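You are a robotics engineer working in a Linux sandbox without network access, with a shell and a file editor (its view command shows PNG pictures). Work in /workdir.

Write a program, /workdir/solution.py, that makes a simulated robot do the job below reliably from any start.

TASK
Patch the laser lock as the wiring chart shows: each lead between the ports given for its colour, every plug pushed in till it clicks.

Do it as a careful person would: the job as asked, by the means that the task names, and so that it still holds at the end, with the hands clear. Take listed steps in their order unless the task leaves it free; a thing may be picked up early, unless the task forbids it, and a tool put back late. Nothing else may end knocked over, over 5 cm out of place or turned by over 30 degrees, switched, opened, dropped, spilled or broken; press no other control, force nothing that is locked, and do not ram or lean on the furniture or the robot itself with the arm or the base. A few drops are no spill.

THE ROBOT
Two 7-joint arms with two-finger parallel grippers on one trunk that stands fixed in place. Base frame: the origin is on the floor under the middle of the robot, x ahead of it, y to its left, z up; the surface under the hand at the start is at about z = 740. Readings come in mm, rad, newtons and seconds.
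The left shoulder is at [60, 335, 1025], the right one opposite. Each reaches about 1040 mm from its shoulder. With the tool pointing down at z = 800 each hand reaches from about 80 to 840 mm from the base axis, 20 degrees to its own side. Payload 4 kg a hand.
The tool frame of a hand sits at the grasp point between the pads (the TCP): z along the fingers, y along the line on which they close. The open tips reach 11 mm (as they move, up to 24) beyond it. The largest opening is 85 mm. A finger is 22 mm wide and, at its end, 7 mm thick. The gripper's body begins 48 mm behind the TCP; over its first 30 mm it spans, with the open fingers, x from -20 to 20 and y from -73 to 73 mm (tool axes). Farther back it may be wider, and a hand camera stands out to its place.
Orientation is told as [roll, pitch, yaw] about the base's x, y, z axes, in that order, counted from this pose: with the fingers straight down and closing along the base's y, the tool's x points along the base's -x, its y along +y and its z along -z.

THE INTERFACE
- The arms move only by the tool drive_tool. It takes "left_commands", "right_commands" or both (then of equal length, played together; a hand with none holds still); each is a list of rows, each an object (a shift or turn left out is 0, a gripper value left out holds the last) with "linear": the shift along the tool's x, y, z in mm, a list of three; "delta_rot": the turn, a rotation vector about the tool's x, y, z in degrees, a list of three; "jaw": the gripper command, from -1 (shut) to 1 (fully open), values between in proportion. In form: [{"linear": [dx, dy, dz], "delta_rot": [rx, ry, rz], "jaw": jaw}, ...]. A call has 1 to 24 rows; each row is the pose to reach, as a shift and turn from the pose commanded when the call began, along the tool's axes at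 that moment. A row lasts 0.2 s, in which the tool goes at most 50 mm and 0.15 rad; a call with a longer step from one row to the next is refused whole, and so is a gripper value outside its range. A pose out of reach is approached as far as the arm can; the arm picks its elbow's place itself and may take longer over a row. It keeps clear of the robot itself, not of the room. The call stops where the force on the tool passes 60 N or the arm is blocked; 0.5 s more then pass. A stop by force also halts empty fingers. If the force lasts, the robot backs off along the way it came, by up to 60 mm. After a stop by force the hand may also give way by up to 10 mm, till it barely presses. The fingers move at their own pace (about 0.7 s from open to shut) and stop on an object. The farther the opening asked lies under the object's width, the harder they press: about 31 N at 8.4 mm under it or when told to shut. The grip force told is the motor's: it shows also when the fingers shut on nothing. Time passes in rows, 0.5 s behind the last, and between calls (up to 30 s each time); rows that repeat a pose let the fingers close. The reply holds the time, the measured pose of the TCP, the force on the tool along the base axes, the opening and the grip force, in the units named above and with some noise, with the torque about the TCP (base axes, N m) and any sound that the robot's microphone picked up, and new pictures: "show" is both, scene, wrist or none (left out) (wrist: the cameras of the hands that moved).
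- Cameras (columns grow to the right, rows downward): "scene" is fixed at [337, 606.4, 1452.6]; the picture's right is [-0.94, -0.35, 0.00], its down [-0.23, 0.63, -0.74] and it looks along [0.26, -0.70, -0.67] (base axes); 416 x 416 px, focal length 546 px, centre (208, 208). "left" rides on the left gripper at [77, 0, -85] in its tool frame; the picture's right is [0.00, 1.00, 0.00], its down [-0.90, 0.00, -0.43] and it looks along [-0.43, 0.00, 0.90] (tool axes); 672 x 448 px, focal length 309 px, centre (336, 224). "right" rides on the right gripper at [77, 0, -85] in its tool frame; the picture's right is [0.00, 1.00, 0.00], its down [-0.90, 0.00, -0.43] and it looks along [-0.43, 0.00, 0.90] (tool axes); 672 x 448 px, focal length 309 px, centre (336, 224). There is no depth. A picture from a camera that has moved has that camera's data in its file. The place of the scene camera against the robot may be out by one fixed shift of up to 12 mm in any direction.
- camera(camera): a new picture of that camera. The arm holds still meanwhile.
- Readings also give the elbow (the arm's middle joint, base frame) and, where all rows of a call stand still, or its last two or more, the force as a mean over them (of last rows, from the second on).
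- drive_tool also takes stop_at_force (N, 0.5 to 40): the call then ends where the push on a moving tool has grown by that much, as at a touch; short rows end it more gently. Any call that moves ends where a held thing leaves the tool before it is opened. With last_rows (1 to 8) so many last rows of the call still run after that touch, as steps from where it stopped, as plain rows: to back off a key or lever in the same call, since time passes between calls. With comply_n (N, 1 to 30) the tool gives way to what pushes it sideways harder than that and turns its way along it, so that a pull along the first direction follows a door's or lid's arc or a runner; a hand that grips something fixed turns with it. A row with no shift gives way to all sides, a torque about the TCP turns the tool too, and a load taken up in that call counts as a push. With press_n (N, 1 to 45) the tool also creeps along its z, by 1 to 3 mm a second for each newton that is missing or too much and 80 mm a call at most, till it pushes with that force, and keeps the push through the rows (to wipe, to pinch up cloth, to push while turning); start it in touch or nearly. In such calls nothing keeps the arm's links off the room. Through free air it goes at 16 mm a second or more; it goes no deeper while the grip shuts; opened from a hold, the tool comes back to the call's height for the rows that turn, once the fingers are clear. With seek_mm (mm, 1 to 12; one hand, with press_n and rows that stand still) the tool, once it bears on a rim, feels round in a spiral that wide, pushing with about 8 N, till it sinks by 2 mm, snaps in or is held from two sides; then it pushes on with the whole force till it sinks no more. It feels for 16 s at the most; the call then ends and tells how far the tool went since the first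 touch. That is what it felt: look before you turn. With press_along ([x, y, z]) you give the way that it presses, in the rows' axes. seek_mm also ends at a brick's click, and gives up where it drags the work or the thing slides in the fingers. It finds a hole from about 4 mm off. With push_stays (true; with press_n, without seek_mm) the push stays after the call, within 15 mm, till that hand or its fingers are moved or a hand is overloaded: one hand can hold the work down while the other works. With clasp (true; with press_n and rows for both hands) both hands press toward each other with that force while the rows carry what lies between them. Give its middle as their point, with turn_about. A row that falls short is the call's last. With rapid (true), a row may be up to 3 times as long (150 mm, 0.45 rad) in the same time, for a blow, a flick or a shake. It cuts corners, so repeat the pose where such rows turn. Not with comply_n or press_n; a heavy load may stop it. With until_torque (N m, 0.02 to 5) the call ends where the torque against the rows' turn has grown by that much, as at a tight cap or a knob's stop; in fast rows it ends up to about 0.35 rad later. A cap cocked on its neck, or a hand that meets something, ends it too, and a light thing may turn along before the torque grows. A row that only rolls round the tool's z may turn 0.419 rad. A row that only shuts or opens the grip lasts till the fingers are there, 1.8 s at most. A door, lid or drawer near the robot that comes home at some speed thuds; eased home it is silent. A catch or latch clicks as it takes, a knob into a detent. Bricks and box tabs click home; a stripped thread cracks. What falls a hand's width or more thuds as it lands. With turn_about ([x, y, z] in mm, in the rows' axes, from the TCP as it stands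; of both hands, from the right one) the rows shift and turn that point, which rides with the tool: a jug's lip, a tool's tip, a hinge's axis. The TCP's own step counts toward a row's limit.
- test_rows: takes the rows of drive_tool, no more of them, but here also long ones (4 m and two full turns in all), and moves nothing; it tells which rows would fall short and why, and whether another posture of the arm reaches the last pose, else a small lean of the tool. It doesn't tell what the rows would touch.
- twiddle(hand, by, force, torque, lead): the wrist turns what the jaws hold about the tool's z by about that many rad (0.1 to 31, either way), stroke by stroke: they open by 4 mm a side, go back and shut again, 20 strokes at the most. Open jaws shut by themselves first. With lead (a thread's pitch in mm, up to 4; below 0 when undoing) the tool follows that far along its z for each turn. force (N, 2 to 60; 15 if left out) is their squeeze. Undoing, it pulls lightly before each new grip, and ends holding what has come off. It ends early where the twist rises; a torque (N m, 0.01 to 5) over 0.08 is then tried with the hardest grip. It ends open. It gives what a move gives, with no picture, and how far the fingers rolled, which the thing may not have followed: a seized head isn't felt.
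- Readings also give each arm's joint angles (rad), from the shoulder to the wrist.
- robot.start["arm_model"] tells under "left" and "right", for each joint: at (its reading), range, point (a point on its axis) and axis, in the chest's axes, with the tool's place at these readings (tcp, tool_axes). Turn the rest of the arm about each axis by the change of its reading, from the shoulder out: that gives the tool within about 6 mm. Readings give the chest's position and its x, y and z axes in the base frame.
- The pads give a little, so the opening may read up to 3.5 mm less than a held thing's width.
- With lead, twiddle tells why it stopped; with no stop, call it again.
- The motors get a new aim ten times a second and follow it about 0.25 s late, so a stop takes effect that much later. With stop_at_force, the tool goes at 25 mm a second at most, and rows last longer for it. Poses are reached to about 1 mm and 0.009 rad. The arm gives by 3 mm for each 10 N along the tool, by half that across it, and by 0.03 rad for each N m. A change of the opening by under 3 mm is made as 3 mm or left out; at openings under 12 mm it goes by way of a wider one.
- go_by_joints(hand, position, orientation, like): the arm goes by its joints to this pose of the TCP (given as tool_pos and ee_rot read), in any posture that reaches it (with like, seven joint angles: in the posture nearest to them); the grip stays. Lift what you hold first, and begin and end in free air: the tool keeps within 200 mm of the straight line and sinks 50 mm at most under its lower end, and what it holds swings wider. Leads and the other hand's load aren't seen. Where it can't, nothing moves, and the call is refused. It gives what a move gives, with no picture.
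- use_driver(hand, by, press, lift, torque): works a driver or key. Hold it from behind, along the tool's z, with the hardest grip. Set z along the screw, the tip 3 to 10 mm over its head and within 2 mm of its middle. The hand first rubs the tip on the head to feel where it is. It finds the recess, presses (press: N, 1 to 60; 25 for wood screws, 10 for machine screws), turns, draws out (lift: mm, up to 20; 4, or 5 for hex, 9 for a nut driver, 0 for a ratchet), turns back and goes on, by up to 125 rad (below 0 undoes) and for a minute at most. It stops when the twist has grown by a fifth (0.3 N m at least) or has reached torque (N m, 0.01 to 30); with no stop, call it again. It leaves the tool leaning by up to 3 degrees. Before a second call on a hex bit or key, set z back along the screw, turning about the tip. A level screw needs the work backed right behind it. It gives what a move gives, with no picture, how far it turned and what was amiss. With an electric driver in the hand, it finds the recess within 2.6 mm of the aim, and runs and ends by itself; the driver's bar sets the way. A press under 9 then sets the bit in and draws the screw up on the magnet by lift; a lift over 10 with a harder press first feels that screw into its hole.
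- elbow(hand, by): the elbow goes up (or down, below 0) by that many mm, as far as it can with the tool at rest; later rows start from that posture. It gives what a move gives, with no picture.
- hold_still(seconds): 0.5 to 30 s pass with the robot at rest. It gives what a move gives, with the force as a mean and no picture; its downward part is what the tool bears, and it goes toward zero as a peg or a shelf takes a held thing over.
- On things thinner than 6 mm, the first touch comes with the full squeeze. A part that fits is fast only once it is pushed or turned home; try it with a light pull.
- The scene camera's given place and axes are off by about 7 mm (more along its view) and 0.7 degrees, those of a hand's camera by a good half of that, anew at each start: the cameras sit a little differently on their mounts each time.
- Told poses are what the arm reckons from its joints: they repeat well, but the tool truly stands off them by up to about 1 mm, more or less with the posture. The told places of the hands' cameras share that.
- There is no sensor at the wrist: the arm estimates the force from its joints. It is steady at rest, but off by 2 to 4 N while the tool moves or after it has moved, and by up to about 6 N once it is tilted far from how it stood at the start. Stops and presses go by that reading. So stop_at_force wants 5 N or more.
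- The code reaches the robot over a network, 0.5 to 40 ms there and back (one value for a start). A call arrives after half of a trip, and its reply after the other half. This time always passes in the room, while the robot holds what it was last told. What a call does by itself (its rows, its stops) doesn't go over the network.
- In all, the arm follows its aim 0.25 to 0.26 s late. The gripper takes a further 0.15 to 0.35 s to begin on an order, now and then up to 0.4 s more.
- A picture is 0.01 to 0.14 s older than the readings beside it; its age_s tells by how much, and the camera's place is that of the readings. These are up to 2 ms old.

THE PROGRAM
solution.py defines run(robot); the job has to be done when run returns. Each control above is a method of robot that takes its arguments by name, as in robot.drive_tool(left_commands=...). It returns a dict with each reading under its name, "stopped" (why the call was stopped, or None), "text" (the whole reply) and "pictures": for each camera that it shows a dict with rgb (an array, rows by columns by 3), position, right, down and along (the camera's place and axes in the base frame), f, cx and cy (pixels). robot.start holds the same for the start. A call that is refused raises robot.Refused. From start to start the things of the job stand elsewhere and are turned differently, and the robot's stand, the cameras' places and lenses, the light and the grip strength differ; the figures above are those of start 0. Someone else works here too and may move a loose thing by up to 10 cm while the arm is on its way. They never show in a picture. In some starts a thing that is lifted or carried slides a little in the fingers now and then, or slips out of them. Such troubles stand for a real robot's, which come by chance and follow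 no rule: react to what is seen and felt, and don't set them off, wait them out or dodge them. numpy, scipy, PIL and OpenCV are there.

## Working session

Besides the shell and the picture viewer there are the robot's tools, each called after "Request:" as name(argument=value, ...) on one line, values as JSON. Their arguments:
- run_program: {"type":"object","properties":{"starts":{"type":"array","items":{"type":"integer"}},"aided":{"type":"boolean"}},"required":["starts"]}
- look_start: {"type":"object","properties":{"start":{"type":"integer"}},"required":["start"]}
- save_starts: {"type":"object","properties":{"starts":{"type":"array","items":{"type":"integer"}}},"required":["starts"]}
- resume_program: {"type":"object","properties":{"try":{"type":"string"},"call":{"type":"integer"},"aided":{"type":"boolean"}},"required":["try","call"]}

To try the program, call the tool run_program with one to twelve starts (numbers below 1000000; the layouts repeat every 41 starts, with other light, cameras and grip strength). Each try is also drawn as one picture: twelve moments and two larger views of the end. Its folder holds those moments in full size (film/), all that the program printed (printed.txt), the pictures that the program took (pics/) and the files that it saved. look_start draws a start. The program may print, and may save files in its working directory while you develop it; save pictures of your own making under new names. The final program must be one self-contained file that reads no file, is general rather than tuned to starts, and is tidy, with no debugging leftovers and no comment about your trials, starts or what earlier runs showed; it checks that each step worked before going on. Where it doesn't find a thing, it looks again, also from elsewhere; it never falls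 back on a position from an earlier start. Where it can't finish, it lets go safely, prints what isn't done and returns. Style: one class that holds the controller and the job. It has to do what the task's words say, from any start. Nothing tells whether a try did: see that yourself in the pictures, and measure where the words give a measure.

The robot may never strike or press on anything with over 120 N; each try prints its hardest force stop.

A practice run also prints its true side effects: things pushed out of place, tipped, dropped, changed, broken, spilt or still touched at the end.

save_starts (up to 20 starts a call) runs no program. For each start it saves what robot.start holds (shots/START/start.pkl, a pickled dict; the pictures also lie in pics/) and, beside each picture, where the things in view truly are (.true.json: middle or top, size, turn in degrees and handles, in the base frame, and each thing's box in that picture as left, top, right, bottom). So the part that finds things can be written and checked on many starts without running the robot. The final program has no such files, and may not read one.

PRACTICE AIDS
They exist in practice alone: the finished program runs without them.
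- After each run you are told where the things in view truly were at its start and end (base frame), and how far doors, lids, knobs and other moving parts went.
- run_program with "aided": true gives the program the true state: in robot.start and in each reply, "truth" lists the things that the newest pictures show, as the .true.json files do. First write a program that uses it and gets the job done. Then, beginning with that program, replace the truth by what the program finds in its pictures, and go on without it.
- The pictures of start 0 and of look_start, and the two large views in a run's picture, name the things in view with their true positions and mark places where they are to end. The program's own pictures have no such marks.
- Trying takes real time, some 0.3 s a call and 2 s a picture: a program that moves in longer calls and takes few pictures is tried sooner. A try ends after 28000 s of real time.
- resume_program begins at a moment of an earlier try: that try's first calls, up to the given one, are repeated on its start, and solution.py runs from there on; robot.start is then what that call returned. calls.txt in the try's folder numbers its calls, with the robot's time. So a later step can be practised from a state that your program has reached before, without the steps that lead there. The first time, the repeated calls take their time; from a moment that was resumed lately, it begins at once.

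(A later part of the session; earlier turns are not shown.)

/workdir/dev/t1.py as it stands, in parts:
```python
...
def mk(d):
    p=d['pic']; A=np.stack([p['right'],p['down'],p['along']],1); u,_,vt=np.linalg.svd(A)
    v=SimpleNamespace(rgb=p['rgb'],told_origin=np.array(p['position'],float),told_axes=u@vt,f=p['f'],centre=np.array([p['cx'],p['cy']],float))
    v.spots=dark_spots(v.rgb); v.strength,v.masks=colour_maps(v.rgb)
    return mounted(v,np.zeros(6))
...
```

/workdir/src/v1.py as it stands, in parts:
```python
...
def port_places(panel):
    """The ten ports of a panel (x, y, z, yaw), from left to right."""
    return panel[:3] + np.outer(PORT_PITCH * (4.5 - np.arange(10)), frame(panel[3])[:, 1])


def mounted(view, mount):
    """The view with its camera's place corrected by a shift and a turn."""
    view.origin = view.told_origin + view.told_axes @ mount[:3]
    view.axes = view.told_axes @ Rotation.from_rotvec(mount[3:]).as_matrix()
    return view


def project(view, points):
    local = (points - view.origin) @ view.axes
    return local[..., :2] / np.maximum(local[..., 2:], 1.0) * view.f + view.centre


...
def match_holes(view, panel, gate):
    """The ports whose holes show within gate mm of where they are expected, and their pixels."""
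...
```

```bash
cd /workdir; cat > dev/t3.py <<'E'
import sys,pickle
sys.path.insert(0,'src'); sys.path.insert(0,'dev')
from t1 import *
C=pickle.load(open('dev/cal.pkl','rb'))
for s,h in ((2,'left'),(2,'right'),(12,'left'),(16,'left'),(3,'left')):
    D=pickle.load(open(f'runs/008_start{s}/D.pkl','rb'))
    q,m=C[s,h]
    print(s,h)
    for d in D:
        if d['hand']!=h: continue
        v=mounted(mk(d),m); k,uv=match_holes(v,q,5)
        p,R=d['tool']
        print('  ',d['tag'],'age',d['pic']['age_s'],'cam in tool',(v.told_origin-p)@R, (Rotation.from_matrix(R.T@v.told_axes).as_euler('xyz',degrees=True)).round(2), end=' ')
        if len(k): e=uv-project(v,port_places(q)[k]); print('du',e[:,0],'dv',e[:,1])
        else: print()
E
python3 dev/t3.py; grep -n "move left" runs/008_start2/printed.txt | head -8; python3 -c "
import pickle
D=pickle.load(open('/workdir/runs/008_start2/D.pkl','rb'))
print({k:v for k,v in D[12]['pic'].items() if k!='rgb'})"
```

```text
2 left
   cal age 0.122 cam in tool [ 75.7  -0.6 -83.5] [-25.5  -0.1  90. ] du [-0.1  0.2  0.4  0.5  0.6  0.4  0.8  0.7  0.5  0.4] dv [-0.  -0.  -0.1 -0.2 -0.2 -0.3 -0.2 -0.3 -0.3 -0.4]
   cal age 0.133 cam in tool [ 76.1  -1.8 -84.1] [-25.5  -0.1  90. ] du [-0.3 -0.3 -0.2 -0.2 -0.3  6.5] dv [-0.1 -0.1 -0.1 -0.  -0.1 -0.4]
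   cal age 0.122 cam in tool [ 75.3  -0.1 -83.6] [-25.5  -0.1  90. ] du [-0.9 -0.4 -0.2 -0.3 -0.4 -0.5 -1.  -1.3] dv [ 0.2  0.  -0.   0.   0.1 -0.   0.3  0.3]
   cal age 0.134 cam in tool [ 75.4  -1.  -84.3] [-25.5  -0.1  90. ] du [ 1.1  0.9  0.8  0.7  0.4  0.2 -0.1 -0.3] dv [-0.3 -0.2  0.1  0.2  0.4  0.6  0.8  0.9]
   survey age 0.105 cam in tool [ 75.4  -0.8 -84.7] [-25.5  -0.1  90.1] du [ 0.7  0.5  0.1 -0.6 -0.7 -1.3 -1.8] dv [-1.2 -1.2 -1.4 -1.5 -1.6 -1.7 -1.7]
   top age 0.116 cam in tool [ 75.6  -0.7 -84.6] [-25.6  -0.   90.1] du [ 2.   1.3  0.7 -0.  -0.6 -1.5 -2.2] dv [-1.6 -1.8 -1.8 -1.9 -2.  -2.  -2.1]
   pre age 0.131 cam in tool [ 75.3  -0.9 -84.4] [-25.5  -0.   90. ] du [ 1.9 -0.1 -3.6] dv [0.8 1.  1.3]
   top age 0.11 cam in tool [ 75.4  -0.6 -84.6] [-25.5  -0.1  90. ] du [ 0.1 -1.3 -1.7] dv [-0.8 -1.2 -1.3]
   pre age 0.135 cam in tool [ 75.3  -0.7 -84.3] [-25.5  -0.1  90. ] 
2 right
   find age 0.105 cam in tool [ 77.2  -0.5 -85.2] [-25.6  -0.   90. ] du [-0.8 -1.  -0.8 -0.9 -0.8 -0.7 -0.6 -0.3 -0.1  0. ] dv [-0.3 -0.2 -0.1  0.1  0.2  0.3  0.3  0.5  0.5  0.6]
   cal age 0.116 cam in tool [ 76.8  -0.6 -85. ] [-25.5  -0.1  90. ] du [-0.5 -0.8 -0.9 -0.9 -0.9 -0.4 -0.7 -0.6 -0.4 -0.2] dv [-0.4 -0.4 -0.3 -0.3 -0.3 -0.2 -0.1 -0.1 -0.   0. ]
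   cal age 0.118 cam in tool [ 77.5  -0.5 -85.4] [-25.5  -0.   89.9] du [ 0.4  0.1  0.  -0.1 -0.1 -0.   0.6  1.6] dv [ 0.2 -0.   0.  -0.1 -0.2 -0.2 -0.1 -0.1]
   cal age 0.126 cam in tool [ 76.7  -1.  -85. ] [-25.5  -0.   90. ] du [ 0.2 -0.1 -0.1 -0.1 -0.1  0.1] dv [-0.1  0.   0.1  0.2  0.3  0.3]
   cal age 0.125 cam in tool [ 77.1  -0.5 -85. ] [-25.5  -0.   90.1] du [0.8 0.4 0.2 0.  0.1 0.1 0.3 0.4] dv [ 0.5  0.4  0.2  0.2  0.2  0.1 -0.  -0. ]
   survey age 0.119 cam in tool [ 77.4  -0.7 -84.7] [-25.5  -0.   90. ] du [-0.4 -0.9 -0.8 -0.7 -0.8 -0.9 -0.5 -0.3] dv [ 0.4  0.2  0.2  0.2  0.1  0.1 -0.  -0.1]
   top age 0.107 cam in tool [ 77.6  -0.3 -84.9] [-25.4  -0.1  90.1] du [-0.2  0.2  0.5  0.8  1.3] dv [-0.1 -0.2 -0.3 -0.2 -0.3]
   pre age 0.118 cam in tool [ 77.4  -0.3 -85.1] [-25.4  -0.1  90. ] du [-0.5  2.1] dv [ 0.2 -0.7]
   top age 0.124 cam in tool [ 77.4  -0.9 -85.2] [-25.5  -0.   90. ] du [-0.5 -0.7 -0.7 -0.6 -0.7 -0.6] dv [0.5 0.4 0.4 0.4 0.5 0.6]
   pre age 0.129 cam in tool [ 77.5  -0.7 -85. ] [-25.5   0.   90. ] du [ 5.1  3.4  1.  -0.6 -0.9] dv [1.9 1.9 1.6 1.2 1.1]
   chart age 0.109 cam in tool [ 76.6  -0.5 -85.1] [-25.5  -0.   90. ] 
12 left
   cal age 0.038 cam in tool [ 78.5  -0.3 -85.4] [-25.5   0.   90. ] du [0.1 0.1 0.2 0.2 0.3 0.4 0.4 0.7 0.7 0.8] dv [-0.2 -0.2 -0.2 -0.1 -0.2 -0.1 -0.1 -0.1 -0.1  0. ]
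   cal age 0.014 cam in tool [ 78.7   0.4 -85.3] [-25.5  -0.1  89.9] du [-0.2  0.1  0.4  0.8  1.6] dv [-0.3 -0.  -0.2 -0.2 -0.1]
   cal age 0.023 cam in tool [ 78.4  -1.2 -85.2] [-25.6  -0.   89.9] du [ 0.1  0.1  0.  -0.1 -0.1 -0.1 -0.2] dv [-0.  -0.   0.1  0.   0.2  0.1  0.3]
   cal age 0.031 cam in tool [ 78.8  -0.8 -84.9] [-25.5  -0.   90. ] du [-1.5 -1.3 -1.2 -1.  -0.9 -1.  -1.  -0.9] dv [0.3 0.3 0.3 0.2 0.1 0.1 0.1 0. ]
   survey age 0.03 cam in tool [ 79.1  -0.4 -84.4] [-25.4   0.   90. ] du [-0.8 -0.4 -0.4 -0.3 -0.5 -0.3 -0.3] dv [-0.  -0.1 -0.1 -0.3 -0.2 -0.3 -0.6]
   top age 0.026 cam in tool [ 79.   -0.7 -84.2] [-25.5  -0.1  90. ] du [-1.2 -1.1 -0.8 -0.5 -0.6 -0.7] dv [ 0.   0.1 -0.1 -0.2 -0.2 -0.2]
   pre age 0.017 cam in tool [ 78.8  -0.9 -85.2] [-25.4  -0.1  90. ] du [-0.9 -0.6 -0.7] dv [-0.4 -0.1 -0. ]
   top age 0.016 cam in tool [ 79.1   0.  -84.2] [-25.5  -0.1  90. ] du [-0.3  0.1] dv [0.6 0.6]
   pre age 0.041 cam in tool [ 79.3   0.3 -84.7] [-25.5  -0.   90. ] du [1.1] dv [-0.1]
16 left
   cal age 0.029 cam in tool [ 76.3  -1.4 -84. ] [-25.5   0.1  90. ] du [ 0.2  0.3  0.2  0.2  0.2  0.1  0.1 -0.  -0.1 -0.1] dv [ 0.1  0.1  0.2  0.1  0.   0.  -0.   0.1 -0.  -0.1]
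   cal age 0.03 cam in tool [ 76.1  -1.4 -84.7] [-25.6   0.   90. ] du [ 0.8  0.8  0.6  0.4 -0.1 -0.1] dv [ 0.3  0.4  0.3  0.2  0.1 -0.1]
   cal age 0.019 cam in tool [ 75.6  -0.4 -83.6] [-25.5  -0.   90.1] du [-0.6 -0.1  0.1  0.3  0.3  0.4  0.5] dv [-0.1 -0.4 -0.5 -0.6 -0.7 -0.7 -1.4]
   cal age 0.042 cam in tool [ 75.7  -1.2 -84.4] [-25.5   0.1  90. ] du [-0.4 -0.4 -0.4 -0.7 -0.8 -0.9 -1.1] dv [0.2 0.2 0.2 0.1 0.1 0.1 0.1]
   survey age 0.017 cam in tool [ 75.6  -1.5 -84.7] [-25.5   0.   90. ] du [-0.  -0.2 -0.3 -0.4 -0.4 -0.8 -0.2] dv [0.1 0.  0.2 0.2 0.3 0.4 0.3]
   top age 0.025 cam in tool [ 75.8  -1.5 -84.8] [-25.6   0.1  90. ] du [ 0.3  0.4 -0.4 -0.6 -1. ] dv [-0.3 -0.2 -0.4 -0.5 -0.5]
   pre age 0.026 cam in tool [ 76.2  -1.5 -84.8] [-25.5   0.1  90. ] du [-0.9 -3.7] dv [1.4 1.4]
   top age 0.032 cam in tool [ 75.5  -1.1 -85. ] [-25.5   0.1  90. ] du [0.9 0.7 0.3 0.1] dv [0.4 0.4 0.5 0.6]
   pre age 0.033 cam in tool [ 75.6  -0.9 -84.4] [-25.5   0.1  90. ] du [0.6] dv [0.7]
3 left
   cal age 0.016 cam in tool [ 77.   -1.4 -84.3] [-25.5   0.1  90. ] du [ 0.2 -0.1  0.   0.1  0.1  0.   0.1  0.  -0.   0.1] dv [-0.  -0.2 -0.1 -0.  -0.1 -0.1 -0.  -0.2 -0.2 -0.1]
   cal age 0.031 cam in tool [ 77.2  -1.2 -84.9] [-25.4   0.1  90.1] du [0.1 0.  0.  0.  0.1 0.1] dv [ 0.4  0.2  0.2  0.1 -0.  -0.1]
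   cal age 0.033 cam in tool [ 75.9  -1.2 -83.7] [-25.4  -0.1  90. ] du [-0.3 -0.1  0.   0.1  0.1  0.1  0.  -0.   0.1] dv [-0.1 -0.  -0.  -0.1 -0.   0.1  0.  -0.1  0.1]
   cal age 0.029 cam in tool [ 76.6  -1.4 -84.5] [-25.4   0.   90. ] du [ 0.2 -0.  -0.1 -0.1 -0.2 -0.1 -0.2 -0.2] dv [0.1 0.1 0.1 0.  0.1 0.1 0.  0.1]
   survey age 0.019 cam in tool [ 76.6  -1.4 -84.6] [-25.4   0.1  90. ] du [ 0.3  0.2  0.1 -0.1 -0.1 -0.1 -0.3 -0.6] dv [ 0.1  0.1  0.   0.  -0.   0.1  0.1  0.1]
   top age 0.032 cam in tool [ 77.5  -1.1 -84.9] [-25.4   0.1  90. ] du [ 0.2 -0.1 -0.3 -0.4 -0.4] dv [0.8 0.4 0.3 0.2 0. ]
   pre age 0.035 cam in tool [ 77.3  -0.9 -84.8] [-25.4   0.1  90.1] du [ 0.   0.1 -0.2] dv [-0.3  0.8  0.3]
   top age 0.023 cam in tool [ 76.7  -1.5 -84.9] [-25.4   0.   90. ] du [-0.6 -0.6 -0.7] dv [0.4 0.3 0.1]
   pre age 0.031 cam in tool [ 77.3  -1.3 -84.7] [-25.4   0.1  90. ] du [0.1 0.  0.1] dv [ 0.3  0.  -0. ]
1:move left [ 380.  450. 1050.] -> [380.2, 450.2, 1050.6] [-0.004, -0.004, 0.003] F [-0.6, 0.7, 1.1] w 85.2 t 1.9
29:move left [429.  51. 900.] -> [428.4, 50.9, 899.3] [-0.003, -0.73, 0.0] F [-0.5, 0.1, -0.4] w 85.2 t 31.6
31:move left [484. 131. 835.] -> [483.7, 131.7, 834.8] [0.002, -0.609, 0.524] F [1.1, 0.5, 1.2] w 85.2 t 33.2
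33:move left [484. 131. 835.] -> [483.4, 130.8, 835.2] [0.007, -0.607, -0.531] F [0.3, -0.4, 1.1] w 85.2 t 35.5
35:move left [519. 131. 885.] -> [519.0, 131.5, 885.5] [0.003, -0.176, -0.002] F [-0.4, -0.2, 0.9] w 85.2 t 37.9
37:move left [499. 181. 930.] -> [498.8, 181.1, 930.1] [-0.002, 0.0, -0.002] F [0.5, -0.6, 0.1] w 85.2 t 39.0
39:move left [518.9 109.1 875. ] -> [518.3, 109.5, 874.7] [-0.002, 0.0, -0.054] F [0.3, 0.1, 0.7] w 23.2 t 40.6
41:move left [457.  112.4 875. ] -> [457.2, 113.7, 875.1] [-0.004, -0.213, -0.052] F [-0.3, -0.7, 0.9] w 23.2 t 41.5
{'position': array([389. ,  74.7, 860.3]), 'right': array([-0.5005,  0.8658,  0.0011]), 'down': array([0.4287, 0.2466, 0.8691]), 'along': array([ 0.7522,  0.4355, -0.4946]), 'f': 308.6, 'cx': 336.0, 'cy': 224.0, 'age_s': 0.133}
```

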